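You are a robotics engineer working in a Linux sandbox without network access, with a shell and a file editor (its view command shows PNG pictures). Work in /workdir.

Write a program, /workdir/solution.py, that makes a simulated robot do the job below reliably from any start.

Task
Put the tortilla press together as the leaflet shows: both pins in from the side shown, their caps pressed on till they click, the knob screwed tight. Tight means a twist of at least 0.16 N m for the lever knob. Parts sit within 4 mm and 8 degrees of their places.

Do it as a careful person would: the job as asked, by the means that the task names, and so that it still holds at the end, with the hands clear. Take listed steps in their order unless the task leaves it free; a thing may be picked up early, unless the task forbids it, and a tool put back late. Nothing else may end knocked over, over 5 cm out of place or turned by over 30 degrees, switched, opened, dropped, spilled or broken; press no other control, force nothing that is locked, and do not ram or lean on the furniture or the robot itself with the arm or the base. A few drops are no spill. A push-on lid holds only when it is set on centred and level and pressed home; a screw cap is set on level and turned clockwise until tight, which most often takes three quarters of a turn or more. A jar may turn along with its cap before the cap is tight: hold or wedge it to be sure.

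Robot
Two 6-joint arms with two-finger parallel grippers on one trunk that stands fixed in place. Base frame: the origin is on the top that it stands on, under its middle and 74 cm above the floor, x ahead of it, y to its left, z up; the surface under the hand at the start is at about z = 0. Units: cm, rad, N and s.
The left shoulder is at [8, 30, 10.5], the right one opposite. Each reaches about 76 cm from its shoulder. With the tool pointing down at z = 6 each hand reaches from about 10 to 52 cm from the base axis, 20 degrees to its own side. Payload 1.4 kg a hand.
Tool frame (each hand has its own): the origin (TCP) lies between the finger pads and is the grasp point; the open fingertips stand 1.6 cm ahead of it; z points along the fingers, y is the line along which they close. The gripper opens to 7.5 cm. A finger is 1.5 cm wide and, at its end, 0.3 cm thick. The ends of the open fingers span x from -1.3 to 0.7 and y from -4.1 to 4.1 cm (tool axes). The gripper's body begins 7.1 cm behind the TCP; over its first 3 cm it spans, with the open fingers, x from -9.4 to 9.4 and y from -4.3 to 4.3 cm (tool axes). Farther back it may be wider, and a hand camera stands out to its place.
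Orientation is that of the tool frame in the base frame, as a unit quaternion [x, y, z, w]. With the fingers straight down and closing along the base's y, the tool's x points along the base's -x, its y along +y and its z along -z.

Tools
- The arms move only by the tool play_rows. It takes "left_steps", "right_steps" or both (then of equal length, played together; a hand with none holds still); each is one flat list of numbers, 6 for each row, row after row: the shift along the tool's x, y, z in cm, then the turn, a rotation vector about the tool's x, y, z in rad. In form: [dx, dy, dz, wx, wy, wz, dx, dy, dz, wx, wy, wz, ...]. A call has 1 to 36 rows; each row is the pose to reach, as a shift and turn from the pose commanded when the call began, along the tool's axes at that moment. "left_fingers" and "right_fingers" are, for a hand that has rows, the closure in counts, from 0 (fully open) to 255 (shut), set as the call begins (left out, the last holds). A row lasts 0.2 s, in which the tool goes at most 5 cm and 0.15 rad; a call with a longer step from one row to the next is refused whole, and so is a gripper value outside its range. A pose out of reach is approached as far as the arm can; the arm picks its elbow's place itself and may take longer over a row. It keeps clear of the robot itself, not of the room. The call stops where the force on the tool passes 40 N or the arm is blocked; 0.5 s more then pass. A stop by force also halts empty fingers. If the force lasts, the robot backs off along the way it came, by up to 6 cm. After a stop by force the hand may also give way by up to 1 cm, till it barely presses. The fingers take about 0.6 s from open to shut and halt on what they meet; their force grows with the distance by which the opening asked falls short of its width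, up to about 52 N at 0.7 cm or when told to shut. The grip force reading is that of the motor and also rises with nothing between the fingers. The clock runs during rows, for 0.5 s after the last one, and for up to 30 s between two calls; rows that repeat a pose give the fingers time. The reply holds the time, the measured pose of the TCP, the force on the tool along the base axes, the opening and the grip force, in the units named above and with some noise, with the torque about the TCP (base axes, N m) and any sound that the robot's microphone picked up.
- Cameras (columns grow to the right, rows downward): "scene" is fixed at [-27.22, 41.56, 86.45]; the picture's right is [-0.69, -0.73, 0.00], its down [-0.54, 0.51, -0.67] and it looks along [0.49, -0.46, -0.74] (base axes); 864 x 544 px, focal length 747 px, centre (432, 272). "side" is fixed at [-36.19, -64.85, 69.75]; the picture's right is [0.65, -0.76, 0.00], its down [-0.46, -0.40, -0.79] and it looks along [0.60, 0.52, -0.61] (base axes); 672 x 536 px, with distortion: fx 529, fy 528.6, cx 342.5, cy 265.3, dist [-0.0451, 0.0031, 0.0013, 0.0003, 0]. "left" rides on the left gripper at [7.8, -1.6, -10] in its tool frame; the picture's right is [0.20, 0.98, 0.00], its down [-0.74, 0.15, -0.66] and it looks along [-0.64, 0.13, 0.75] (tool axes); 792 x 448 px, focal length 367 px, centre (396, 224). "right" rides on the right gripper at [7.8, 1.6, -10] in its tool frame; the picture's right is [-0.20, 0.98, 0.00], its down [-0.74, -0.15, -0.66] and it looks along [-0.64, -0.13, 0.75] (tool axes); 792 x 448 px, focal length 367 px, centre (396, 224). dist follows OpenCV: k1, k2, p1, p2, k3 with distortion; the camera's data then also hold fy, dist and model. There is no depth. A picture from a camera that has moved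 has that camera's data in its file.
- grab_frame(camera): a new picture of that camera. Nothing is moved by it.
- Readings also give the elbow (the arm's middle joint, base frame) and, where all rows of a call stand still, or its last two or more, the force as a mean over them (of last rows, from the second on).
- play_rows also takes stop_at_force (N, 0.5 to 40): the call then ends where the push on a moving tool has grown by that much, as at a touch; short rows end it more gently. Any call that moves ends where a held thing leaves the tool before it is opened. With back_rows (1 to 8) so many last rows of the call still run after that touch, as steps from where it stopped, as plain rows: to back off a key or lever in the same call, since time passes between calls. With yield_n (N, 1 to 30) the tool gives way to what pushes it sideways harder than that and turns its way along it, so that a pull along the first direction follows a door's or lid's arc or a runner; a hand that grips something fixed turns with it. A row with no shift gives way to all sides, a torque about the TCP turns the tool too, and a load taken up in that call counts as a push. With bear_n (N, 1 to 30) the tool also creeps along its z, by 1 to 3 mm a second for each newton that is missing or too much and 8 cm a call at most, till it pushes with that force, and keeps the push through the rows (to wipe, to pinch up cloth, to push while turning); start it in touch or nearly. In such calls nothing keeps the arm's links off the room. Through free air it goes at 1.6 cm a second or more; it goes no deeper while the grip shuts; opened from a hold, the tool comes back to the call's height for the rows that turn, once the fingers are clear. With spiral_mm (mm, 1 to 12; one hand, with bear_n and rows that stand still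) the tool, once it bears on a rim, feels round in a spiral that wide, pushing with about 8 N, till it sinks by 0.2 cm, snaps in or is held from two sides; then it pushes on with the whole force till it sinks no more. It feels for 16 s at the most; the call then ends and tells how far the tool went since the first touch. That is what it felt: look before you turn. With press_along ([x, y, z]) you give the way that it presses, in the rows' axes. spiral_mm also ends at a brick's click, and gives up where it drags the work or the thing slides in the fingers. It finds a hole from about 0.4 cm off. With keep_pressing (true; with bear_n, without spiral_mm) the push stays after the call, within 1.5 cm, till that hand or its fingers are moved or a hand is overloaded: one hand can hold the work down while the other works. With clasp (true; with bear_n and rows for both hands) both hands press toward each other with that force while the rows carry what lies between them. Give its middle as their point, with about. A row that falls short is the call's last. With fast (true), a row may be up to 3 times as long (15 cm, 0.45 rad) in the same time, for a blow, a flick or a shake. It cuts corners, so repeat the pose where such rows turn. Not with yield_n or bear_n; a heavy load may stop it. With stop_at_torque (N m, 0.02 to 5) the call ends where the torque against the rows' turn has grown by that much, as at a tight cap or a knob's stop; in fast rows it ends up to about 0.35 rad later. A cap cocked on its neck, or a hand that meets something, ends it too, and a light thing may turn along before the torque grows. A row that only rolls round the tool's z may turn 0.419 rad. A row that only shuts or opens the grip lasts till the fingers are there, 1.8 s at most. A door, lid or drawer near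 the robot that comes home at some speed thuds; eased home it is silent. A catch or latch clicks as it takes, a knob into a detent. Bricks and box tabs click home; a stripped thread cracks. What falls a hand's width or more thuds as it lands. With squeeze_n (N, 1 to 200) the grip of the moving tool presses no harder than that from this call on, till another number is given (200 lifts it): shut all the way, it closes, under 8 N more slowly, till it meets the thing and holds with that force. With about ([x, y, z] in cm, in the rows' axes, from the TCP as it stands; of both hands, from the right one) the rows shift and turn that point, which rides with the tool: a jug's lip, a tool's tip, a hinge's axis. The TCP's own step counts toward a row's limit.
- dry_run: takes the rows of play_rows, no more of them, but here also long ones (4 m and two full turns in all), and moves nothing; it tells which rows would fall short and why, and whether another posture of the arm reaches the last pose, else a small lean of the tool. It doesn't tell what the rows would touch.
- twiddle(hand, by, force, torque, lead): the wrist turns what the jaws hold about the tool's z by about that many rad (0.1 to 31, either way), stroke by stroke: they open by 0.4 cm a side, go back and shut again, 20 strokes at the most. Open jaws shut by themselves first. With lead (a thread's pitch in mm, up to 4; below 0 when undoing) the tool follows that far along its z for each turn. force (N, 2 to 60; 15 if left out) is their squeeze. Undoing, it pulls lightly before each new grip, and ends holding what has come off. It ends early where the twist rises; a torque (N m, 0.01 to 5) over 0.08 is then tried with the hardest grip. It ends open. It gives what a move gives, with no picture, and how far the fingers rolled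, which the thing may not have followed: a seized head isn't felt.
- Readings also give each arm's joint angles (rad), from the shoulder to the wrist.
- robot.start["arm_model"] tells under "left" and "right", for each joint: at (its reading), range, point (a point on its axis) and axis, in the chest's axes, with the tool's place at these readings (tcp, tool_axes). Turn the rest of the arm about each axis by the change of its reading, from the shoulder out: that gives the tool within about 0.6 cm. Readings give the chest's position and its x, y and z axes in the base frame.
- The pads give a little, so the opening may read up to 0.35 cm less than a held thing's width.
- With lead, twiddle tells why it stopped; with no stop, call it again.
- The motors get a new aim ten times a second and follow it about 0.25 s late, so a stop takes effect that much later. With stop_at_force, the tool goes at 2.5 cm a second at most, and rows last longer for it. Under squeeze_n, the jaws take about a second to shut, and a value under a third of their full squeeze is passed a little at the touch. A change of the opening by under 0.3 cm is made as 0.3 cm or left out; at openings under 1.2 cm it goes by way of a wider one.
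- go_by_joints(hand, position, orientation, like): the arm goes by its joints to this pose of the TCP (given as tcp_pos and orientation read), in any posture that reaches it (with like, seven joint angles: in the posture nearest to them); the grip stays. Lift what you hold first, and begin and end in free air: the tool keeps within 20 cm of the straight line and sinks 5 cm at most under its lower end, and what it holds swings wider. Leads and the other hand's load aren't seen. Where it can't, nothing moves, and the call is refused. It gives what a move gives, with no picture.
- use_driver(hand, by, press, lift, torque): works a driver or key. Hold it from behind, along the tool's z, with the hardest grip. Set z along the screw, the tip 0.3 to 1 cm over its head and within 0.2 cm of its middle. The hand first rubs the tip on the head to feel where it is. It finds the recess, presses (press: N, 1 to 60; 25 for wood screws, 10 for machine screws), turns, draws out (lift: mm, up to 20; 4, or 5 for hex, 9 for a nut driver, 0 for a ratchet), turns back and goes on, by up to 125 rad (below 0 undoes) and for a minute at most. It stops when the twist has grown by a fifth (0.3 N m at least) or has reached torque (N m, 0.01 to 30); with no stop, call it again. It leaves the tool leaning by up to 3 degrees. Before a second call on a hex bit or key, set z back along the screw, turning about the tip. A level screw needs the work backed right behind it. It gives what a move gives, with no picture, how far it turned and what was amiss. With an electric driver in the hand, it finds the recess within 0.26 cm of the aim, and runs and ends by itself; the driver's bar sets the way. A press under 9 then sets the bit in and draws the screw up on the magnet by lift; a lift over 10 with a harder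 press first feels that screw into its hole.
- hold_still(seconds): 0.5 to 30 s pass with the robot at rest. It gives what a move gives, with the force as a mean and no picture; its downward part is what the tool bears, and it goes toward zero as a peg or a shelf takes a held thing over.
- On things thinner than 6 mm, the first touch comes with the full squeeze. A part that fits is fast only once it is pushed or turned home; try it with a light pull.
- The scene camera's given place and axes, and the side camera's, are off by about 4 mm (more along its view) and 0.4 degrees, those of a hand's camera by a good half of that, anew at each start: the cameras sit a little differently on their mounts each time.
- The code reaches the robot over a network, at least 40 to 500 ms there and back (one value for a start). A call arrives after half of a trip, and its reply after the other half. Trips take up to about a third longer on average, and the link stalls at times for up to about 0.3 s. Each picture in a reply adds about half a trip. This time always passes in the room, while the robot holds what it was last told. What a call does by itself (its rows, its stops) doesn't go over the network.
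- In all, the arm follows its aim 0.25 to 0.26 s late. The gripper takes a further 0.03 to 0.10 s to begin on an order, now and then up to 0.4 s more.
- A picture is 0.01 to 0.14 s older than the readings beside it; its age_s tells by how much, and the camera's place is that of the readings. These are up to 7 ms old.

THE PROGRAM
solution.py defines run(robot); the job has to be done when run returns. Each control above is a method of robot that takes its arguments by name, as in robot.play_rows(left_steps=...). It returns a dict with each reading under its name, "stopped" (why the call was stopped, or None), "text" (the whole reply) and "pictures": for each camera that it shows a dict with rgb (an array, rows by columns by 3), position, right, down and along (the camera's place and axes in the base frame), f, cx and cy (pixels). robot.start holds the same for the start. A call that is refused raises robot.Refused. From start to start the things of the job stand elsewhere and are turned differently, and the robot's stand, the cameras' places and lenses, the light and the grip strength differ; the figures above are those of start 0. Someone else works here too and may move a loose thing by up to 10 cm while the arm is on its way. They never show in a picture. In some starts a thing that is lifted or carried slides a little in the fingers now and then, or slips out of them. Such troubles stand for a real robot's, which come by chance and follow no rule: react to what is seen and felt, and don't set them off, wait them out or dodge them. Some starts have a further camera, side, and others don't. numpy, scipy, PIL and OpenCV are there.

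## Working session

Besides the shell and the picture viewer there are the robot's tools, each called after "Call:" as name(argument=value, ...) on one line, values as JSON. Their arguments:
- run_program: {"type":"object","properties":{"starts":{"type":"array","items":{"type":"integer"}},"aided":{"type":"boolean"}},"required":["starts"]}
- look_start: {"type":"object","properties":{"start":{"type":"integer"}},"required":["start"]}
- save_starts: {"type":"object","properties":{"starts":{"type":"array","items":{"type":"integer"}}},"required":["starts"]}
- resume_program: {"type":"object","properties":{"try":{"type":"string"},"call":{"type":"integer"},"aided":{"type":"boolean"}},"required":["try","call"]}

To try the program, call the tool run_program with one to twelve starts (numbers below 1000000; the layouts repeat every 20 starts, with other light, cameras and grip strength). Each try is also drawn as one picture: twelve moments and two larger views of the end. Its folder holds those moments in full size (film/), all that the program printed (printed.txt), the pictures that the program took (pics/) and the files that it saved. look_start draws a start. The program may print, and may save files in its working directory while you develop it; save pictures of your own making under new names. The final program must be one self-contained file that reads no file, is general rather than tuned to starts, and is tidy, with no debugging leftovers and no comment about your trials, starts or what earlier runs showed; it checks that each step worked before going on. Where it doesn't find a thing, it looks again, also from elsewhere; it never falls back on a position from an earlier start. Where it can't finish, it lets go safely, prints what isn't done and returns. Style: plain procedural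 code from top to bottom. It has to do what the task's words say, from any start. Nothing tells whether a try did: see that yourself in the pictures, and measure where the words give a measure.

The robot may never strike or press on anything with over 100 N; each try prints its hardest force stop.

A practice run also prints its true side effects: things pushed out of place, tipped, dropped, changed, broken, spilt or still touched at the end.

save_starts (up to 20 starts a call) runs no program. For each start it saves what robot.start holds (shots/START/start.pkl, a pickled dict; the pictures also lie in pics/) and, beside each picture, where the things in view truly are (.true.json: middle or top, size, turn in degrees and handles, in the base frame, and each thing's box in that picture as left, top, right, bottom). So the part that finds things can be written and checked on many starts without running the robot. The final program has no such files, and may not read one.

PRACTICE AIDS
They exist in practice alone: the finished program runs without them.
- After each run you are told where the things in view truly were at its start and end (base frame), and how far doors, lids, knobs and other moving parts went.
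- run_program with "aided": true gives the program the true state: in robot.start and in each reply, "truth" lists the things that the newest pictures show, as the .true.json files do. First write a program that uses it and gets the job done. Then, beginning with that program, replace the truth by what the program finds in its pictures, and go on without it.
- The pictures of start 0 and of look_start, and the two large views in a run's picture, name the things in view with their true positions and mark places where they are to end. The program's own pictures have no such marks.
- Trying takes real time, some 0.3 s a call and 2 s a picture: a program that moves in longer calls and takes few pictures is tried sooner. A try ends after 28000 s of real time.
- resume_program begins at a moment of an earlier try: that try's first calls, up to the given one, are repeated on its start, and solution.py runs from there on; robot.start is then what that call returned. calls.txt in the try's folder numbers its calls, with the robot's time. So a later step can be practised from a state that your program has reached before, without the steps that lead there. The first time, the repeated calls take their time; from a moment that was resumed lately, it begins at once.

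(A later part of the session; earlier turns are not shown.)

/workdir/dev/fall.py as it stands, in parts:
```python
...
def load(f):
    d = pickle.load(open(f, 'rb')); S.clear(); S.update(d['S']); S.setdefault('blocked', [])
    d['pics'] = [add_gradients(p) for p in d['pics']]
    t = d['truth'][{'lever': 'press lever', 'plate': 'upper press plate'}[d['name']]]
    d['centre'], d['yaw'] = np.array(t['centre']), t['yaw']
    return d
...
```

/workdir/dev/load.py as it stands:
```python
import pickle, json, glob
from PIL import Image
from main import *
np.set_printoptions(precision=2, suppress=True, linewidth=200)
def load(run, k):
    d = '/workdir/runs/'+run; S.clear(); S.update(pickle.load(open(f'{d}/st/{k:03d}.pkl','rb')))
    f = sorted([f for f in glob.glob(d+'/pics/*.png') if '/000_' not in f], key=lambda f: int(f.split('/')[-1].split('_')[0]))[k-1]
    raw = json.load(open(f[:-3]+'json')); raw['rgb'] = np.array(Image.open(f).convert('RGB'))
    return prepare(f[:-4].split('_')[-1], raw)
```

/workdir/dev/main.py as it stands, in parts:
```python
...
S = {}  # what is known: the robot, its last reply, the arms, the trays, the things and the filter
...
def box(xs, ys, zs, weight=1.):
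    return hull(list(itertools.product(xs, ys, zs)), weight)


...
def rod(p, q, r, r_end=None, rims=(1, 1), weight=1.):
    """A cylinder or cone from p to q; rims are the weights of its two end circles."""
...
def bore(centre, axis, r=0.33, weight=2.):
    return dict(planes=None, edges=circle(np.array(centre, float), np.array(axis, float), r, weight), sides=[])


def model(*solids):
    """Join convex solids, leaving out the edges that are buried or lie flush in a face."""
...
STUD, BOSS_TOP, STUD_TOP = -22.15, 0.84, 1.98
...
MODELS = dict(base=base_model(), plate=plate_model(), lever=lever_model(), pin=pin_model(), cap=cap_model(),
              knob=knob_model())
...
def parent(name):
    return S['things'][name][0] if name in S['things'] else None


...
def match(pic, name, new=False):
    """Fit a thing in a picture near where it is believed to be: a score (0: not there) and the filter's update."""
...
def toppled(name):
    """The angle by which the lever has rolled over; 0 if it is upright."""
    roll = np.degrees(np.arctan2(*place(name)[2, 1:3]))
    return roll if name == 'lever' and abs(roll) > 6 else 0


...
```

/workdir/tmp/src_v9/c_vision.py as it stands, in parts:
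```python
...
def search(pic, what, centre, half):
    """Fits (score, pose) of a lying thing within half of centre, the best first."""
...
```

```bash
cd /workdir; python3 - <<'E'
import re,glob,collections
import numpy as np
for f in sorted(glob.glob('/workdir/runs/0[12]*/log.txt')):
    if f.split('/')[-2]<'013': continue
    L=open(f).read().split('\n')
    for i,l in enumerate(L):
        m=re.search(r'obs p(\d+) [lr] (\w+)( \d)? ([\d./]+) new (UNSEEN)?.*', l)
        if not m: continue
        e=re.search(r'err\[(.*?)\]',l)
        if e and np.linalg.norm(np.array(e.group(1).split(),float))>2.5:
            print(f.split('/')[-2], l[:110]); print('     ', [x[:70] for x in L[i+1:i+6] if 'fingers' not in x][:3])
E
grep -vE " play .*head pan|KEEP|fingers (left|right)" runs/026_start310/log.txt | grep -B7 "grip on the lever failed" | cut -c1-130 | sed -n 1,26p;  grep -vE " play .*head pan|KEEP|fingers (left|right)" runs/026_start306/log.txt | grep -B7 "grip on the lever failed" | cut -c1-130 | sed -n 1,26p
```

```text
013_start32 20 31s  obs p12 l plate 0.69/0.69/0.30/0.24/0.69 new  sur 4 d 0.08 1.1 r 25 err[2.26 -1.46 0.06] yaw -2.9
      ['24 37s  obs p15 r lever 0.67/0.67/0.42/0.31/0.67 new  sur 7 d 0.27 1.4', '28 42s  obs p18 r knob 0.64/0.64/0.64 new  sur 1 d 0.24 0.2 r 19 err[-', '29 42s  obs p19 s base 0.54   sur 29 d 2.22 2.5 r 143 err[0.46 -1.29 -']
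013_start32 110 206s  obs p37 r pin 1 0.49/0.49/0.25/0.16/0.49 new  sur 10 d 2.77 4.3 r 20 err[-1.53 -2.09 -0.08]
      ['112 210s  obs p38 r pin 1 0.69/0.69   sur 1 d 0.20 0.7 r 20 err[-1.44 ', '114 213s  obs p39 r pin 1 0.68/0.68   sur 1 d 0.08 0.2 r 18 err[-1.42 ', '118 220s  grasp right pin 1 [0.01 -0.01 -0.04] [0.01 1.47 0.03] gap 1.']
013_start32 272 555s  obs p78 r pin 2 0.48/0.48/0.48 new  sur 6 d 2.72 3.3 r 20 err[-1.88 -1.86 -0.06]
      ['274 560s  obs p79 r pin 2 0.66/0.66   sur 3 d 0.28 0.2 r 20 err[-1.72 ', '276 562s  obs p80 r pin 2 0.69/0.69   sur 0 d 0.02 0.2 r 18 err[-1.71 ', '282 575s  grasp right pin 2 [0.05 0.03 0.08] [0.10 1.52 -0.01] gap 1.6']
014_start43 316 1000s  obs p81 r base 0.14/0.25/0.19/0.27 new UNSEEN sur 5 d 2.71 3.9 r 41 err[0.96 -1.37 -2.48] yaw 14.0
      ['322 1018s  obs p86 r base 0.18/0.22/0.25/0.28 new UNSEEN sur 4 d 0.95 ', '324 1026s  obs p87 r base 0.08/0.24/0.17 new UNSEEN sur 2 d 1.14 1.8 r']
014_start43 322 1018s  obs p86 r base 0.18/0.22/0.25/0.28 new UNSEEN sur 4 d 0.95 0.9 r 41 err[0.96 -1.37 -2.58] yaw 14.0
      ['324 1026s  obs p87 r base 0.08/0.24/0.17 new UNSEEN sur 2 d 1.14 1.8 r', '326 1037s  obs p88 r base 0.13/0.22/0.19 new UNSEEN sur 0 d 0.67 1.5 r']
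014_start43 324 1026s  obs p87 r base 0.08/0.24/0.17 new UNSEEN sur 2 d 1.14 1.8 r 32 err[0.96 -1.37 -2.58] yaw 14.0
      ['326 1037s  obs p88 r base 0.13/0.22/0.19 new UNSEEN sur 0 d 0.67 1.5 r', '328 1044s  obs p89 r base 0.11/0.23 new UNSEEN sur 1 d 1.00 2.0 r 26 e']
014_start43 326 1037s  obs p88 r base 0.13/0.22/0.19 new UNSEEN sur 0 d 0.67 1.5 r 43 err[0.96 -1.37 -2.58] yaw 14.0
      ['328 1044s  obs p89 r base 0.11/0.23 new UNSEEN sur 1 d 1.00 2.0 r 26 e', '330 1053s  obs p90 r base 0.15/0.31/0.20/0.24 new UNSEEN sur 2 d 0.38 ']
014_start43 328 1044s  obs p89 r base 0.11/0.23 new UNSEEN sur 1 d 1.00 2.0 r 26 err[0.96 -1.37 -2.58] yaw 14.0
      ['330 1053s  obs p90 r base 0.15/0.31/0.20/0.24 new UNSEEN sur 2 d 0.38 ', '332 1061s  obs p91 r base 0.13/0.37/0.32/0.22 new UNSEEN sur 7 d 1.49 ']
014_start43 330 1053s  obs p90 r base 0.15/0.31/0.20/0.24 new UNSEEN sur 2 d 0.38 0.7 r 33 err[2.26 -3.27 0.02] yaw 3.0
      ['332 1061s  obs p91 r base 0.13/0.37/0.32/0.22 new UNSEEN sur 7 d 1.49 ', '335 1071s  obs p92 r base 0.12/0.23/0.29/0.24 new UNSEEN sur 8 d 2.37 ']
014_start43 332 1061s  obs p91 r base 0.13/0.37/0.32/0.22 new UNSEEN sur 7 d 1.49 5.8 r 35 err[2.26 -3.27 0.02] yaw 3.0
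      ['335 1071s  obs p92 r base 0.12/0.23/0.29/0.24 new UNSEEN sur 8 d 2.37 ', '337 1081s  obs p93 r base 0.11 new UNSEEN sur 1 d 0.31 0.9 r 27 err[2.']
014_start43 335 1071s  obs p92 r base 0.12/0.23/0.29/0.24 new UNSEEN sur 8 d 2.37 1.9 r 57 err[2.26 -3.26 0.02] yaw 3.0
      ['337 1081s  obs p93 r base 0.11 new UNSEEN sur 1 d 0.31 0.9 r 27 err[2.', '340 1092s  obs p94 r base 0.19/0.27/0.25 new UNSEEN sur 3 d 0.92 1.7 r']
014_start43 337 1081s  obs p93 r base 0.11 new UNSEEN sur 1 d 0.31 0.9 r 27 err[2.26 -3.26 0.02] yaw 3.0
      ['340 1092s  obs p94 r base 0.19/0.27/0.25 new UNSEEN sur 3 d 0.92 1.7 r', '342 1100s  obs p95 r base 0.16/0.25 new UNSEEN sur 6 d 0.15 1.0 r 32 e']
014_start43 340 1092s  obs p94 r base 0.19/0.27/0.25 new UNSEEN sur 3 d 0.92 1.7 r 49 err[2.26 -3.26 0.02] yaw 3.0
      ['342 1100s  obs p95 r base 0.16/0.25 new UNSEEN sur 6 d 0.15 1.0 r 32 e', '344 1109s  obs p96 r base 0.11/0.23 new UNSEEN sur 2 d 1.61 1.7 r 41 e']
014_start43 342 1100s  obs p95 r base 0.16/0.25 new UNSEEN sur 6 d 0.15 1.0 r 32 err[2.26 -3.26 0.02] yaw 3.0
      ['344 1109s  obs p96 r base 0.11/0.23 new UNSEEN sur 2 d 1.61 1.7 r 41 e', '346 1117s  obs p97 r base 0.24/0.20/0.24 new UNSEEN sur 2 d 1.12 0.9 r', '346 1117s TROUBLE the base was not found']
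014_start43 344 1109s  obs p96 r base 0.11/0.23 new UNSEEN sur 2 d 1.61 1.7 r 41 err[2.26 -3.26 0.02] yaw 3.0
      ['346 1117s  obs p97 r base 0.24/0.20/0.24 new UNSEEN sur 2 d 1.12 0.9 r', '346 1117s TROUBLE the base was not found', '348 1123s  obs p98 l base 0.23/0.25  UNSEEN sur 19 d 0.99 1.1 r 26 err']
014_start43 346 1117s  obs p97 r base 0.24/0.20/0.24 new UNSEEN sur 2 d 1.12 0.9 r 27 err[2.26 -3.26 0.02] yaw 3.0
      ['346 1117s TROUBLE the base was not found', '348 1123s  obs p98 l base 0.23/0.25  UNSEEN sur 19 d 0.99 1.1 r 26 err', '350 1128s  obs p99 r base 0.10/0.51 LOOSE  sur 26 d 3.34 3.9 r 32 err[']
017_start1 151 348s  obs p50 r pin 1 0.53/0.56/0.50/0.49/0.56 new  sur 4 d 1.81 4.7 r 22 err[1.45 -0.00 -2.33]
      ['153 358s  obs p51 r pin 1 0.22/0.55 LOOSE  sur 10 d 2.05 6.0 r 22 err[', '155 363s  obs p52 r pin 1 0.00/0.40 LOOSE  sur 8 d 1.99 2.9 r 23 err[1', '155 363s fell [-0.00 0.03 -0.72 0.13 -0.01 -0.00]']
017_start16 281 644s  obs p75 r lever 0.67/0.67/0.66/0.66/0.67 new  sur 22 d 1.59 10.9 r 21 err[-1.09 -0.77 -2.39] yaw -1.
      ['283 652s  obs p76 r lever 0.55/0.54   sur 20 d 1.36 3.0 r 24 err[-0.88', '286 661s  obs p77 r lever 0.31/0.34  UNSEEN sur 6 d 0.74 1.0 r 24 err[', '286 661s fell [-0.13 0.01 1.83 -0.01 0.15 0.00]']
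017_start17 269 667s  obs p78 r lever 0.55/0.65/0.51/0.39/0.65 new  sur 15 d 3.78 3.7 r 28 err[-0.89 -0.50 -3.44] yaw -0.5
      ['272 680s  obs p79 r lever 0.22/0.27  UNSEEN sur 5 d 0.48 1.0 r 24 err[', '274 684s  obs p80 r lever 0.25/0.30  UNSEEN sur 6 d 0.92 2.4 r 25 err[', '274 684s fell [-0.02 0.00 -3.57 -0.01 0.06 0.00]']
019_start132 114 240s  obs p39 r pin 1 0.44/0.44/0.18/0.13/0.44 new  sur 8 d 2.88 2.6 r 20 err[-1.43 -2.17 -0.05]
      ['117 247s  obs p40 r pin 1 0.66/0.67   sur 6 d 0.23 1.4 r 20 err[-1.47 ', '119 249s  obs p41 r pin 1 0.67/0.67   sur 2 d 0.10 0.4 r 17 err[-1.46 ', '123 258s  grasp right pin 1 [0.02 -0.05 0.06] [0.04 -0.17 0.09] gap 1.']
026_start306 150 339s  obs p64 r pin 1 0.31/0.54/0.31/0.54 new  sur 1 d 0.19 2.0 r 27 err[13.91 24.28 -0.42]
      ['150 339s TROUBLE the pin cannot be gripped where it lies', '155 350s  obs p65 l base 0.63/0.63   sur 2 d 0.16 0.6 r 28 err[-0.06 0', '156 354s TROUBLE the pin cannot be gripped where it lies']
026_start312 304 670s  obs p87 r pin 2 0.49/0.49/0.49 new  sur 3 d 1.48 3.9 r 20 err[-1.66 -1.91 -0.06]
      ['304 670s relocate right -11.30 -44.44 [33.00 -15.00 2.83] 0.00', '307 676s  obs p88 r lever 0.66/0.67   sur 3 d 0.18 0.7 r 18 err[0.30 -', '309 678s  obs p89 r lever 0.59/0.59   sur 1 d 0.08 0.3 r 15 err[0.31 -']
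379 908s  grasp right lever [-0.12 0.00 -0.06] [-117.61 -0.27 67.64] gap 2.17 52.70
395 943s fell 0.69 [46.47 -10.17 1.69] [-0.01 -1.00 0.00] -0.73
395 943s  obs p89 r lever 0.70/0.70   sur 0 d 0.00 0.0 r 27 err[-0.13 -0.70 -0.05] yaw 143.3
395 943s relocate right -11.30 -89.81 [35.50 -11.50 2.85] -15.00
398 969s  obs p90 r lever 0.67/0.72 LOOSE  sur 9 d 0.91 3.3 r 17 err[-0.66 -0.55 1.19] yaw 142.9
400 971s  obs p91 r lever 0.68/0.71   sur 5 d 0.07 0.7 r 16 err[-0.68 -0.50 1.21] yaw 142.9
404 979s  grasp right lever [0.13 -0.03 0.02] [91.58 0.01 -0.13] gap 0.00 41.10
406 982s TROUBLE the grip on the lever failed
410 987s  obs p92 l base 0.56/0.56   sur 1 d 0.11 0.1 r 28 err[0.01 -0.33 0.02] yaw -0.3
419 1009s fell 0.69 [46.47 -10.10 1.74] [-0.01 -1.00 -0.01] -0.73
419 1009s  obs p95 r lever 0.70/0.70   sur 0 d 0.01 0.4 r 28 err[-0.12 -0.75 -0.05] yaw 143.3
419 1009s relocate right -11.30 -89.98 [35.50 -11.50 2.85] -15.00
422 1034s  obs p96 r lever 0.67/0.72 LOOSE  sur 10 d 0.87 3.5 r 17 err[-0.65 -0.58 1.19] yaw 142.9
424 1036s  obs p97 r lever 0.68/0.69   sur 4 d 0.09 0.7 r 16 err[-0.72 -0.54 1.22] yaw 142.9
428 1043s  grasp right lever [0.06 -0.03 0.35] [91.80 0.06 -0.35] gap 0.00 41.70
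430 1046s TROUBLE the grip on the lever failed
434 1053s  obs p98 l base 0.56/0.56   sur 1 d 0.07 0.1 r 27 err[0.03 -0.36 0.02] yaw -0.3
443 1079s fell 0.68 [46.55 -10.25 1.73] [-0.02 -1.00 -0.02] -0.70
443 1079s  obs p101 r lever 0.72/0.72   sur 0 d 0.02 1.0 r 27 err[-0.05 -0.89 -0.01] yaw 143.2
443 1079s relocate right -11.30 -90.03 [35.50 -11.50 2.85] -15.00
446 1104s  obs p102 r lever 0.67/0.72 LOOSE  sur 11 d 1.08 3.2 r 17 err[-0.76 -0.68 1.20] yaw 143.2
448 1106s  obs p103 r lever 0.69/0.70   sur 8 d 0.12 0.6 r 16 err[-0.85 -0.61 1.21] yaw 143.2
452 1114s  grasp right lever [0.10 0.05 0.14] [90.85 0.27 0.01] gap 0.00 41.40
454 1116s TROUBLE the grip on the lever failed
458 1123s  obs p104 l base 0.55/0.54   sur 1 d 0.14 0.3 r 27 err[0.04 -0.37 0.01] yaw -0.2
467 1144s fell 0.67 [46.56 -9.15 1.81] [-0.01 -1.00 0.01] 0.68
229 535s  grasp right lever [-0.01 -0.06 -0.03] [46.99 0.02 -4.02] gap 2.21 52.20
245 572s fell 0.61 [46.17 -12.06 1.54] [-0.02 -1.00 0.02] -0.77
245 572s  obs p88 r lever 0.65/0.65   sur 1 d 0.02 1.1 r 28 err[-0.12 -0.08 -0.18] yaw 144.2
245 572s relocate right -11.30 -89.70 [35.50 -13.00 2.85] 0.00
248 594s  obs p89 r lever 0.61/0.70 LOOSE  sur 13 d 1.30 3.2 r 17 err[-0.89 0.14 1.34] yaw 143.7
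250 596s  obs p90 r lever 0.67/0.69   sur 6 d 0.13 0.5 r 16 err[-0.95 0.22 1.36] yaw 143.8
254 605s  grasp right lever [-0.23 0.06 -0.11] [91.02 -0.38 0.17] gap 0.00 41.20
256 608s TROUBLE the grip on the lever failed
--
269 641s fell 0.39 [24.89 -10.81 3.54] [-0.02 0.99 -0.11] 176.77
277 673s fell 0.61 [46.20 -12.19 1.42] [-0.01 -1.00 0.02] -1.03
277 673s  obs p99 r lever 0.66/0.66   sur 0 d 0.02 0.9 r 28 err[-0.08 -0.16 -0.30] yaw 144.1
277 673s relocate right -11.30 -89.53 [35.50 -13.00 2.85] 0.00
280 695s  obs p100 r lever 0.60/0.69 LOOSE  sur 14 d 1.43 3.0 r 17 err[-0.88 0.06 1.30] yaw 143.7
282 698s  obs p101 r lever 0.65/0.67   sur 20 d 0.22 0.3 r 16 err[-1.00 0.19 1.26] yaw 143.8
286 706s  grasp right lever [-0.04 0.02 0.03] [90.78 0.01 0.10] gap 0.00 41.20
288 710s TROUBLE the grip on the lever failed
292 718s  obs p102 l base 0.59/0.59   sur 1 d 0.17 0.3 r 27 err[-0.00 0.10 0.07] yaw 0.9
301 743s fell 0.67 [46.13 -12.01 1.53] [-0.01 -1.00 -0.01] -1.18
301 743s  obs p105 r lever 0.66/0.66   sur 0 d 0.04 0.8 r 27 err[-0.15 -0.08 -0.26] yaw 144.1
301 743s relocate right -11.30 -89.79 [35.50 -13.00 2.85] 0.00
304 766s  obs p106 r lever 0.61/0.69 LOOSE  sur 12 d 1.31 3.4 r 17 err[-0.95 0.12 1.28] yaw 143.8
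306 768s  obs p107 r lever 0.66/0.66   sur 5 d 0.09 0.6 r 16 err[-1.04 0.16 1.31] yaw 143.8
310 777s  grasp right lever [0.02 0.01 0.11] [91.23 0.10 -0.23] gap 0.00 42.00
312 781s TROUBLE the grip on the lever failed
316 788s  obs p108 l base 0.60/0.60   sur 1 d 0.09 0.2 r 27 err[0.01 0.08 0.06] yaw 0.9
```

```bash
cd /workdir; python3 dev/sheet.py 2 792 runs/026_start310/ov/{089,090,091}.jpg runs/026_start306/ov/090.jpg; grep -E "^(39[5-9]|40[0-6]) " runs/026_start310/log.txt | cut -c1-200; grep -n "lever" src/a_geometry.py
```

```text
395 943s  fingers right 0.60 [0.20 0.22 -0.21] [-0.34 -0.09 0.18]
395 943s KEEP fall_089.pkl
395 943s fell 0.69 [46.47 -10.17 1.69] [-0.01 -1.00 0.00] -0.73
395 943s  obs p89 r lever 0.70/0.70   sur 0 d 0.00 0.0 r 27 err[-0.13 -0.70 -0.05] yaw 143.3
395 943s relocate right -11.30 -89.81 [35.50 -11.50 2.85] -15.00
398 969s  obs p90 r lever 0.67/0.72 LOOSE  sur 9 d 0.91 3.3 r 17 err[-0.66 -0.55 1.19] yaw 142.9
400 971s  obs p91 r lever 0.68/0.71   sur 5 d 0.07 0.7 r 16 err[-0.68 -0.50 1.21] yaw 142.9
404 979s  grasp right lever [0.13 -0.03 0.02] [91.58 0.01 -0.13] gap 0.00 41.10
406 982s TROUBLE the grip on the lever failed
1:"""Put the tortilla press together in the leaflet's order: plate, pin, cap, lever, pin, cap, knob.
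183:def lever_model():
213:MODELS = dict(base=base_model(), plate=plate_model(), lever=lever_model(), pin=pin_model(), cap=cap_model(),
220:THINGS = ('base', 'plate', 'lever', 'pin 1', 'pin 2', 'cap 1', 'cap 2', 'knob')
221:REST_HEIGHT = dict(base=0, plate=0, lever=0.95, pin=0.87, cap=0.85, knob=0)  # of the origin over what it lies on
222:WIDTH = dict(base=5.3, plate=1.16, lever=1.4, pin=1.7, cap=1.7, knob=3.6)  # where it is gripped
223:MIDDLE = dict(base=(0, 0, 2.3), plate=(0, 0, 0.6), lever=(-11, 0, 0), pin=(3, 0, 0), cap=(0, 0, 0), knob=(0, 0, 2))
```

View /workdir/tmp/s.png

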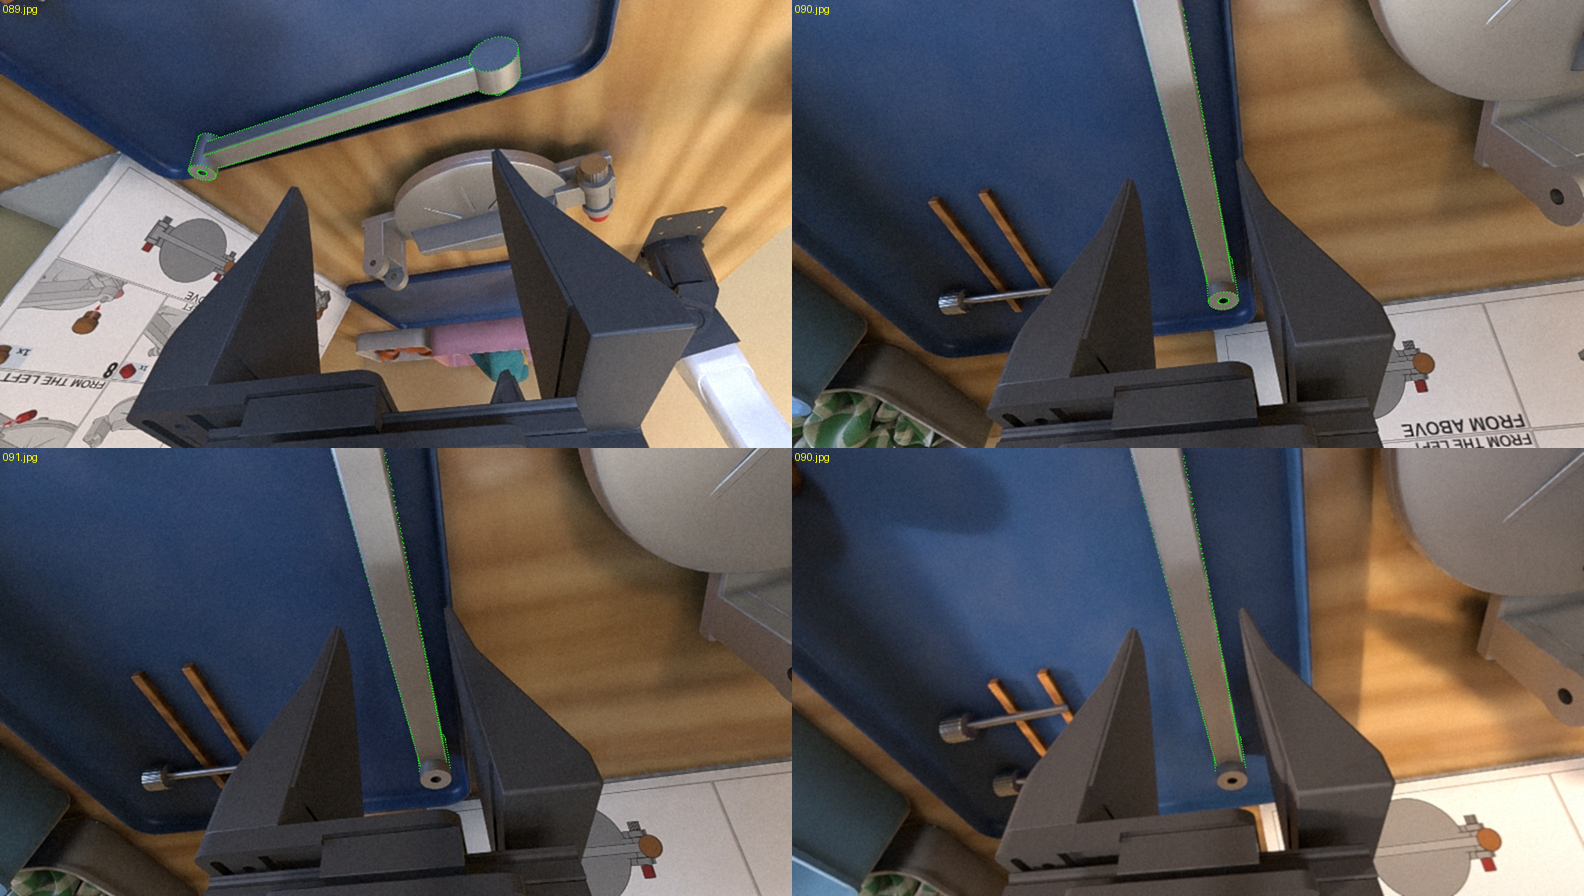

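```bash
cd /workdir; sed -n 176,200p src/a_geometry.py; grep -n "def level" -A4 src/a_geometry.py;  grep -n "def box" -A8 src/a_geometry.py; grep -h "grasp right lever" runs/02[3-6]*/log.txt | awk '{print $9, $(NF-1), $NF}' | tr -d '[' | sort -n | awk '{printf "%s:%s  ", int($1), $2}'; python3 -c "
import json,glob
for t in json.load(open(sorted(glob.glob('shots/0/pics/*scene*.true.json'))[0])):
    if 'lever' in t['name']: print(t)
"
```

```text
    rib = [(x, y, z) for y in (-0.58, 0.58) for x, z in ((-7.1, 0.58), (7.1, 0.58), (-6.2, 3.3), (6.2, 3.3))]
    return model(rod((0, 0, 0), (0, 0, 0.58), 8.25, rims=(0.2, 0.8)), hull(rib, 0.7),
                 box((-10.2, -7), (-1.57, 1.57), (0.55, 1.22)),
                 rod((-10.2, -1.57, 1.05), (-10.2, 1.57, 1.05), 1., rims=(2, 2), weight=2),
                 *[bore((-10.2, y, 1.05), (0, 1, 0)) for y in (-1.57, 1.57)])


def lever_model():
    return model(box((STUD, 0), (-0.7, 0.7), (-0.79, 0.79), 0.6),
                 rod((0, -1.56, 0), (0, 1.56, 0), 0.95, rims=(2, 2), weight=2),
                 rod((STUD, 0, -0.92), (STUD, 0, BOSS_TOP), 1.39, rims=(1.5, 1.5), weight=2),
                 rod((STUD, 0, BOSS_TOP), (STUD, 0, STUD_TOP), 0.36, rims=(0.5, 0.5)),
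                 *[bore((0, y, 0), (0, 1, 0)) for y in (-1.56, 1.56)])


def pin_model():
    return model(rod((-HEAD, 0, 0), (HEAD, 0, 0), 0.85), rod((HEAD, 0, 0), (PIN_TIP - 0.1, 0, 0), 0.29, rims=(0.3, 0.5)))


def cap_model():
    return model(rod((-CAP_HALF, 0, 0), (CAP_HALF, 0, 0), 0.85), bore((CAP_HALF, 0, 0), (1, 0, 0), 0.29, 0.5))


def knob_model():
    return model(rod((0, 0, 0), (0, 0, 1.25), 1.3, rims=(1, 0)), rod((0, 0, 1.25), (0, 0, 1.73), 1.3, 1.8, rims=(0, 0)),
71:def level(T):
72-    return frame(T[:3, 3]) @ turn(z=heading(T))
73-
74-
75-def spread(axes, shifts, turns):
104:def box(xs, ys, zs, weight=1.):
105-    return hull(list(itertools.product(xs, ys, zs)), weight)
106-
107-
108-def spokes(axis, n):
109-    u = unit(np.cross(axis, [0.3, 0.5, 0.81]))
110-    t = np.linspace(0, 2 * np.pi, n, endpoint=False)[:, None]
111-    return u * np.cos(t) + np.cross(axis, u) * np.sin(t)
112-
-177:1.37  -174:1.37  -173:1.37  -149:1.38  -133:2.19  -132:2.20  -118:2.18  -117:2.17  -115:2.17  -101:1.76  -100:1.76  -90:1.76  -90:1.73  -89:1.77  -88:1.75  -87:1.71  -86:1.74  -80:1.75  -76:0.00  -75:1.79  -73:0.00  -70:1.77  -62:2.15  -30:1.38  -25:1.36  -24:1.36  -22:1.36  -10:1.35  -9:1.37  -6:1.37  -6:1.38  -3:1.36  -3:1.37  -2:1.36  -2:1.37  -2:1.36  -2:1.36  -1:1.37  -1:1.36  -1:1.37  -1:1.37  -1:1.37  -1:1.36  -1:1.35  -1:1.36  0:1.37  0:1.36  0:1.36  0:1.36  0:1.36  0:1.37  0:1.36  0:1.36  0:1.37  0:1.36  0:1.36  0:1.38  0:1.37  0:1.37  0:1.36  0:1.36  0:1.35  0:1.36  0:1.36  0:1.36  0:1.35  0:1.37  0:1.36  0:1.38  0:1.37  0:1.37  0:1.36  0:1.36  0:1.36  0:1.37  0:1.36  0:1.36  0:1.37  0:1.36  0:1.37  0:1.36  0:1.36  0:1.37  0:1.36  0:1.35  0:1.35  0:1.36  0:1.37  0:1.38  0:1.34  0:1.36  0:1.37  0:1.36  0:1.35  0:1.35  0:1.36  0:1.34  0:1.36  0:1.36  0:1.36  0:1.37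  0:1.34  0:1.36  0:1.36  0:1.36  0:1.36  0:1.36  0:1.35  0:1.37  0:1.39  0:1.36  0:1.35  0:1.36  0:1.36  0:1.36  0:1.35  0:1.36  0:1.38  0:1.36  0:1.36  0:1.36  0:1.36  0:1.37  0:1.37  0:1.36  0:1.37  0:1.37  0:1.35  0:1.35  0:1.37  0:1.35  0:1.36  0:1.36  0:1.34  0:1.25  0:1.37  0:1.37  0:1.36  0:1.36  1:1.38  1:1.35  1:1.36  1:1.35  1:1.38  1:1.36  1:1.39  1:1.38  1:1.36  1:1.38  1:1.37  1:1.37  1:1.35  1:1.35  1:1.37  1:1.37  2:1.37  2:1.36  2:1.35  2:1.36  2:1.37  2:1.37  2:1.36  2:1.36  4:1.36  10:1.37  21:1.36  22:1.36  22:1.36  22:1.34  26:1.36  27:1.37  30:1.36  32:1.36  42:2.17  45:2.21  46:2.21  88:1.75  88:1.75  89:1.76  89:1.75  89:0.00  89:0.00  89:0.00  90:0.00  90:0.00  90:0.00  90:0.00  91:0.00  91:0.00  91:0.00  91:0.00  91:1.73  91:1.74  91:0.00  91:0.00  91:0.00  91:0.00  91:1.76  91:0.00  91:1.75  91:0.00  91:0.00  91:0.00  92:1.75  92:1.76  92:1.76  96:1.76  118:2.15  132:2.20  173:1.37  178:1.36  Traceback (most recent call last):
  File "<string>", line 4, in <module>
    if 'lever' in t['name']: print(t)
                  ~^^^^^^^^
TypeError: string indices must be integers, not 'str'
```

```bash
cd /workdir/dev; cat > t_bar.py <<'E'
import sys, re, os
from load import *
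import main as M
def lm(lo, hi):
    return model(box((STUD, 0), (-0.7, 0.7), (-lo, hi), 0.6),
                 rod((0, -1.56, 0), (0, 1.56, 0), 0.95, rims=(2, 2), weight=2),
                 rod((STUD, 0, -0.92), (STUD, 0, BOSS_TOP), 1.39, rims=(1.5, 1.5), weight=2),
                 rod((STUD, 0, BOSS_TOP), (STUD, 0, STUD_TOP), 0.36, rims=(0.5, 0.5)),
                 *[bore((0, y, 0), (0, 1, 0)) for y in (-1.56, 1.56)])
V = [(.79,.79),(.85,.85),(.9,.9),(.9,.79),(.79,.9)]; MS = [lm(*v) for v in V]
R = {}
for n, f in enumerate(sorted(glob.glob('/workdir/runs/02[06]*/log.txt'))):
    if n % 2 != int(sys.argv[1]): continue
    run = f.split('/')[-2]; txt = open(f).read()
    obs = [int(k) for k, rest in re.findall(r'obs p(\d+) [lr] lever (.*)', txt) if 'new' not in rest and 'UNSEEN' not in rest]
    for k in obs[:30]:
        out = []
        try: pic = load(run, k)
        except Exception: continue
        if 'lever' not in S['things']: continue
        for m in MS:
            MODELS['lever'] = m; out.append(M.match(pic, 'lever')[0])
        if min(out) > 0: R.setdefault((parent('lever'), pic['camera'], abs(toppled('lever')) > 30), []).append(out)
for k in sorted(R): print(k, len(R[k]), np.mean(R[k], 0).round(3).tolist())
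E
export OMP_NUM_THREADS=1; (python3 t_bar.py 0 > ../tmp/e0.txt 2>&1 &  python3 t_bar.py 1 > ../tmp/e1.txt 2>&1; wait); cat ../tmp/e0.txt ../tmp/e1.txt
```

```text
('base', 'left', False) 30 [0.61, 0.614, 0.576, 0.61, 0.602]
('base', 'right', False) 5 [0.588, 0.571, 0.535, 0.574, 0.55]
('right', 'left', False) 19 [0.628, 0.632, 0.615, 0.63, 0.629]
('right', 'right', False) 36 [0.602, 0.602, 0.602, 0.604, 0.601]
('table', 'right', False) 61 [0.633, 0.625, 0.616, 0.628, 0.622]
('table', 'right', np.True_) 17 [0.632, 0.672, 0.652, 0.652, 0.681]
('base', 'left', False) 26 [0.598, 0.614, 0.585, 0.604, 0.607]
('base', 'right', False) 5 [0.645, 0.619, 0.562, 0.624, 0.592]
('right', 'left', False) 16 [0.64, 0.643, 0.629, 0.641, 0.642]
('right', 'right', False) 30 [0.659, 0.656, 0.652, 0.659, 0.653]
('table', 'right', False) 50 [0.658, 0.649, 0.636, 0.652, 0.644]
('table', 'right', np.True_) 33 [0.651, 0.682, 0.656, 0.668, 0.685]
```

```bash
cd /workdir/dev; sed -i 's/^V = .*MS =/V = [(.79,.79),(.85,.85),(.8,.88)]; MS =/; s/out.append(M.match(pic, .lever.)\[0\])/s, u = M.match(pic, "lever"); T0 = u[3] if not out else T0; out += [s, *(inv(T0) @ u[3])[:3, 3], apply(inv(T0) @ u[3], (STUD,0,0))[2]]/; s/if min(out) > 0/if min(out[::5]) > 0/; s/np.mean(R\[k\], 0).round(3).tolist()/np.mean(R[k], 0)[5:].round(2).tolist(), np.std(R[k], 0)[6:10].round(2).tolist()/' t_bar.py
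export OMP_NUM_THREADS=1; (python3 t_bar.py 0 > ../tmp/e0.txt 2>&1 &  python3 t_bar.py 1 > ../tmp/e1.txt 2>&1; wait); cat ../tmp/e0.txt ../tmp/e1.txt; sed -n 140,366p ../src/d_motion.py
```

```text
('base', 'left', False) 30 [0.61, -0.0, -0.1, -0.08, -0.05, 0.61, -0.0, -0.04, -0.1, -0.06] [0.03, 0.12, 0.05, 0.05]
('base', 'right', False) 5 [0.57, -0.02, 0.01, -0.04, -0.03, 0.58, -0.02, -0.03, -0.05, -0.04] [0.02, 0.07, 0.06, 0.04]
('right', 'left', False) 19 [0.63, -0.01, -0.08, -0.05, -0.04, 0.63, -0.01, -0.06, -0.05, -0.08] [0.05, 0.1, 0.04, 0.07]
('right', 'right', False) 36 [0.6, 0.0, 0.0, -0.01, -0.07, 0.6, 0.0, 0.01, -0.02, -0.09] [0.01, 0.0, 0.01, 0.03]
('table', 'right', False) 61 [0.62, 0.02, 0.0, -0.01, -0.03, 0.62, 0.02, -0.0, -0.02, -0.04] [0.03, 0.01, 0.02, 0.02]
('table', 'right', np.True_) 17 [0.67, 0.17, 0.11, -0.01, -0.02, 0.68, 0.13, 0.09, -0.03, -0.06] [0.15, 0.11, 0.02, 0.07]
('base', 'left', False) 26 [0.61, 0.01, -0.1, -0.08, -0.05, 0.62, 0.02, -0.05, -0.1, -0.07] [0.03, 0.15, 0.06, 0.05]
('base', 'right', False) 5 [0.62, -0.03, -0.02, -0.08, -0.06, 0.63, -0.04, -0.08, -0.12, -0.08] [0.01, 0.01, 0.0, 0.01]
('right', 'left', False) 16 [0.64, -0.01, -0.1, -0.06, -0.04, 0.64, -0.01, -0.07, -0.06, -0.09] [0.06, 0.09, 0.05, 0.07]
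('right', 'right', False) 30 [0.66, 0.0, 0.01, -0.01, -0.08, 0.65, 0.0, 0.01, -0.02, -0.1] [0.01, 0.01, 0.03, 0.04]
('table', 'right', False) 50 [0.65, 0.02, -0.0, -0.01, -0.04, 0.65, 0.02, -0.0, -0.02, -0.04] [0.02, 0.01, 0.01, 0.03]
('table', 'right', np.True_) 33 [0.68, 0.17, 0.09, -0.01, -0.02, 0.68, 0.14, 0.07, -0.02, -0.06] [0.15, 0.14, 0.04, 0.08]
def joints_at(hand, T):
    q, margin = solve_arm(hand, T, S[hand]['q'])
    if margin < -0.06:
        raise RuntimeError(f'the {hand} hand cannot reach')
    return q


def straight(hand, T):
    """Joint angles along the straight line from where the tool is to T."""
    here = tool_pose(hand)
    d = diff(here, T)
    n = int(max(norm(d[:3]) / 3, norm(d[3:]) / 0.13)) + 1
    return [joints_at(hand, moved(here, d * (k + 1) / n)) for k in range(n)]


def glide(hand, T, pace=1.5, **options):
    return play({hand: rows(hand, straight(hand, T), pace)}, **options)


def dither(q):
    """A fading tremble about q that frees the joints from their friction."""
    return [q + a * STICTION for a in (1, 1, -0.75, -0.75, 0.5, 0.5, -0.25, -0.25, 0)]


def creep(hand, *stations):
    """Go slowly through joint angles that may lie beyond a touch, trembling at each."""
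    return play({hand: rows(hand, [q for station in stations for q in dither(station)], 0.4)})


def settle(hand, T, tolerance=0.1, pace=1.5):
    """Bring the tool to T through free air, and take out what it rests off its command. False if something holds it up."""
    taken_out = np.zeros(6)
    for _ in range(4):
        stations = straight(hand, T)
        if not play({hand: rows(hand, stations + dither(stations[-1]), pace)}):
            return False
        trace('settle', hand, diff(tool_pose(hand), T))
        miss = norm(diff(tool_pose(hand), T) * [1, 1, 1, 5, 5, 5])
        lag = np.clip(miss / 0.2, 0.3, 1) * diff(S[hand]['command'], tool_reading(S['reply'], hand))
        S[hand]['command'], taken_out = moved(S[hand]['command'], lag), taken_out + lag
        if miss < tolerance or norm(taken_out[:3]) > 1.8:
            break
    if miss >= 0.3:
        S[hand]['command'] = moved(S[hand]['command'], -taken_out)
    return miss < 0.3


def pushing(hand, T, point, force):
    """The joint angles to command so that the springy arm, held up at T, pushes on a point without tilting."""
    q = joints_at(hand, T)
    _, axes, points = chain(hand, q)
    return q + np.cross(axes, point - points) @ force / STIFFNESS


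def relax(*hands):
    """Command the hands to where they are, so that they stop pushing."""
    play({hand: rows(hand, [true_joints(hand)], 1.5) for hand in hands})


def fingers(hand, opening):
    return {hand + '_fingers': int(round(255 * (1 - opening / 7.5)))}


def set_fingers(hand, opening, **options):
    play({hand: [S[hand]['command']] * 3}, **fingers(hand, opening), **options)


def raised(hand, q, z):
    T = chain(hand, q)[0]
    limits = S[hand]['range']
    return np.clip(solve_arm(hand, shift(z=max(0, z - T[2, 3])) @ T, q)[0], np.minimum(q, limits[:, 0] + 0.1),
                   np.maximum(q, limits[:, 1] - 0.1))


def route(hand, goal, opening):
    """Stations in joint angles that lead to goal clear of everything, or None: direct, raised, or found by random trees."""
    start, limits, rng = true_joints(hand), S[hand]['range'], S['rng']
    ends = clearance(hand, [start, goal], opening) - 0.4

    def free(*stations):
        joints = np.vstack([np.linspace(a, b, int(np.abs(b - a).max() / 0.04) + 2) for a, b in zip(stations, stations[1:])])
        needed = np.min([end + 8 * np.abs(joints - q)[:, :5].max(1) for end, q in zip(ends, (start, goal))], 0)
        return (clearance(hand, joints, opening) > np.minimum(needed, 2.5)).all()

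    if free(start, goal):
        return [goal]
    for z in (9, 12, 15, 19):
        stations = [raised(hand, start, z), raised(hand, goal, z), goal]
        if free(start, *stations):
            return stations
    trees = [[start]], [[goal]]
    for k in range(300):
        path = trees[k % 2][rng.integers(len(trees[k % 2]))]
        q = np.clip(path[-1] + rng.normal(0, 0.25, 6) - (0, 0.1, 0, 0, 0, 0), limits[:, 0] + 0.1, limits[:, 1] - 0.1)
        if -1.2 < q[0] < 1.6 and q[2] > 0.8 and 0.6 < q[4] < 2.5 and free(path[-1], q):
            trees[k % 2].append(path + [q])
            meeting = min(trees[1 - k % 2], key=lambda other: norm((other[-1] - q)[:4]))
            if free(q, meeting[-1]):
                stations = (path + [q] + meeting[::-1])[::1 - 2 * (k % 2)]
                for j in range(len(stations) - 2, 0, -1):
                    if free(stations[j - 1], stations[j + 1]):
                        del stations[j]
                return stations[1:]
    return None


def go_to(hand, goal, opening):
    """Take a free way to joint angles. Empty fingers go to an opening: before the way if narrower, after it if wider."""
    before = gap(hand)
    opening = before if opening is None else opening
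    stations = clearance(hand, [goal], opening)[0] > 0.4 and route(hand, goal, min(before, opening))
    if not stations:
        return False
    if opening < before - 0.3:
        set_fingers(hand, opening)
    if not play({hand: rows(hand, [q for q in stations for _ in range(2)][:-1], 2 if held_by(hand) else 4.8)}):
        return False
    reading = tool_reading(S['reply'], hand)
    if norm(diff(S[hand]['command'], reading)[:3]) > 0.5:
        S[hand]['command'] = reading
    if opening > before + 0.3:
        set_fingers(hand, opening)
    return True


def idle(hand):
    return not held_by(hand) and not S[hand]['ahead']


def travel(hand, T, opening=None, ask=True):
    """Go to T by a free way, asking the other hand to make room if need be."""
    goal, margin = solve_arm(hand, T)
    for _ in range(3 * (margin > 0)):
        if go_to(hand, goal, opening):
            return
        if ask and idle(OTHER[hand]):
            park(OTHER[hand])
    raise RuntimeError(f'the {hand} hand found no free way')


def approach(hand, poses, opening=None):
    """Travel to the first pose, where the hand is clear of the work, and keep the room for the others free."""
    withdraw(hand)
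    joints = [solve_arm(hand, T)[0] for T in poses]
    if between(body_balls(hand, joints, gap(hand)), claimed(OTHER[hand])).min() < 3 and idle(OTHER[hand]):
        park(OTHER[hand])
    travel(hand, poses[0], opening)
    S[hand]['ahead'] = joints


def withdraw(hand):
    """Go straight back to where the last approach ended."""
    joints, S[hand]['ahead'] = S[hand]['ahead'], []
    if joints:
        glide(hand, chain(hand, joints[0])[0], 1)


def park(hand):
    """Take a hand out of the other one's way, to hang over its own side."""
    if abs(tool_pose(hand)[1, 3]) < 27 or tool_pose(hand)[2, 3] < 9:
        travel(hand, shift(30, SIDE[hand] * 31, 16) @ DOWN @ turn(y=-15), ask=False)


# ---------------------------------------------------------------- looking

def landmarks(name, T=None, near=None, within=4.):
    """Some points on a thing, where it is or at a pose: all over it, or near a place."""
    points = apply(place(name) if T is None else T, MODELS[kind(name)]['edges'][:, :3])
    if near is not None:
        points = points[norm(points - near, axis=1) < within]
    return points[::len(points) // 16 + 1]


def view_costs(hand, joints, marks, side, distance, opening):
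    """How badly each posture serves to see marks ({thing: points}) from a side and a distance, and the room it lacks."""
    points, owners = np.vstack(list(marks.values())), np.repeat(list(marks), [len(p) for p in marks.values()])
    tools, camera = chain(hand, joints)[0], mount(hand)
    eyes, local = (tools @ camera)[:, :3, 3], apply(inv(tools), points)
    seen = apply(inv(camera), local)
    angles = np.arctan2(seen[..., :2], seen[..., 2:])
    outside = np.maximum(np.abs(angles) - (0.72, 0.45), 0).sum(2)
    lost = hidden(model(*map(hull, finger_pieces(opening))), camera[:3, 3], local.reshape(-1, 3))
    starts, ends = np.repeat(eyes, len(points), 0), np.tile(points, (len(eyes), 1))
    for name in S['things']:
        back = inv(place(name))
        lost |= hidden(MODELS[kind(name)], apply(back, starts), apply(back, ends)) & np.tile(owners != name, len(eyes))
    for *centre, r in body_balls(OTHER[hand], true_joints(OTHER[hand]), gap(OTHER[hand]))[HAND_BALLS]:
        along = np.clip(((centre - starts) * (ends - starts)).sum(1) / ((ends - starts) ** 2).sum(1), 0, 1)
        lost |= norm(starts + along[:, None] * (ends - starts) - centre, axis=1) < 0.9 * r
    lost = lost.reshape(outside.shape) | (outside > 0) | (angles[..., 1] > 0.3)
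    sights = eyes - points.mean(0)
    ranges = norm(sights, axis=1) / distance
    lack = np.maximum(np.maximum(3.3 - clearance(hand, joints, opening), (9 if opening > 7 else 6) - tools[:, 2, 3]), 0)
    cost = 2 * np.maximum(ranges, ranges ** -3) + (np.arccos(0.9999 * unit(sights) @ unit(side)) / 0.6) ** 2
    cost += 5 * (lost + outside).mean(1) + 0.7 * angles[..., 0].mean(1) ** 2 + lack
    return cost + 1.5 * (1 + tools[:, 2, 2]) ** 2 + 0.15 * norm(joints - true_joints(hand), axis=1), lack


def viewpoint(hand, marks, *wishes):
    """True joint angles for a good view, bred from random postures; None if none has room."""
    rng, errors = S['rng'], joint_errors(hand, S[hand]['q'], S['x'])
    low = np.maximum(S[hand]['range'][:, 0] + errors + 0.12, (-1, -9, 0.85, -9, 0.7, -9))
    high = np.minimum(S[hand]['range'][:, 1] + errors - 0.12, (1.45, 9, 9, 9, 2.4, 9))
    out = np.vstack(list(marks.values())).mean(0) - S[hand]['point'][0]
    facing = np.arctan2(out[1], out[0]) * S[hand]['axis'][0][2]
    best = rng.normal((facing, 0.1, 1.8, 1, 1.57, 0), (0.4, 0.4, 0.4, 0.3, 0.3, 1.3), (500, 6))
    for step in (0, 0.2, 0.14, 0.08, 0.04):
        joints = np.repeat(best, 500 // len(best), 0)
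        joints = np.clip(joints + rng.normal(0, step, (500, 6)) * (0.6, 0.7, 0.7, 1, 1, 2), low, high)
        cost, lack = view_costs(hand, joints, marks, *wishes)
        best = joints[np.argsort(cost)[:25]]
    k = np.argmin(cost + 99 * (lack > 0.3))
    return joints[k] if lack[k] <= 0.3 else None


def view(hand, marks, side, distance, opening=1.3):
    """Take a picture of marks with an empty hand's camera."""
    for _ in range(3):
        goal = viewpoint(hand, marks, side, distance, opening)
        if goal is not None and go_to(hand, goal, opening):
            pic = snap(hand)
            if gap(hand) > 7.45:
                observe_fingers(pic)
            return pic
    return None
```

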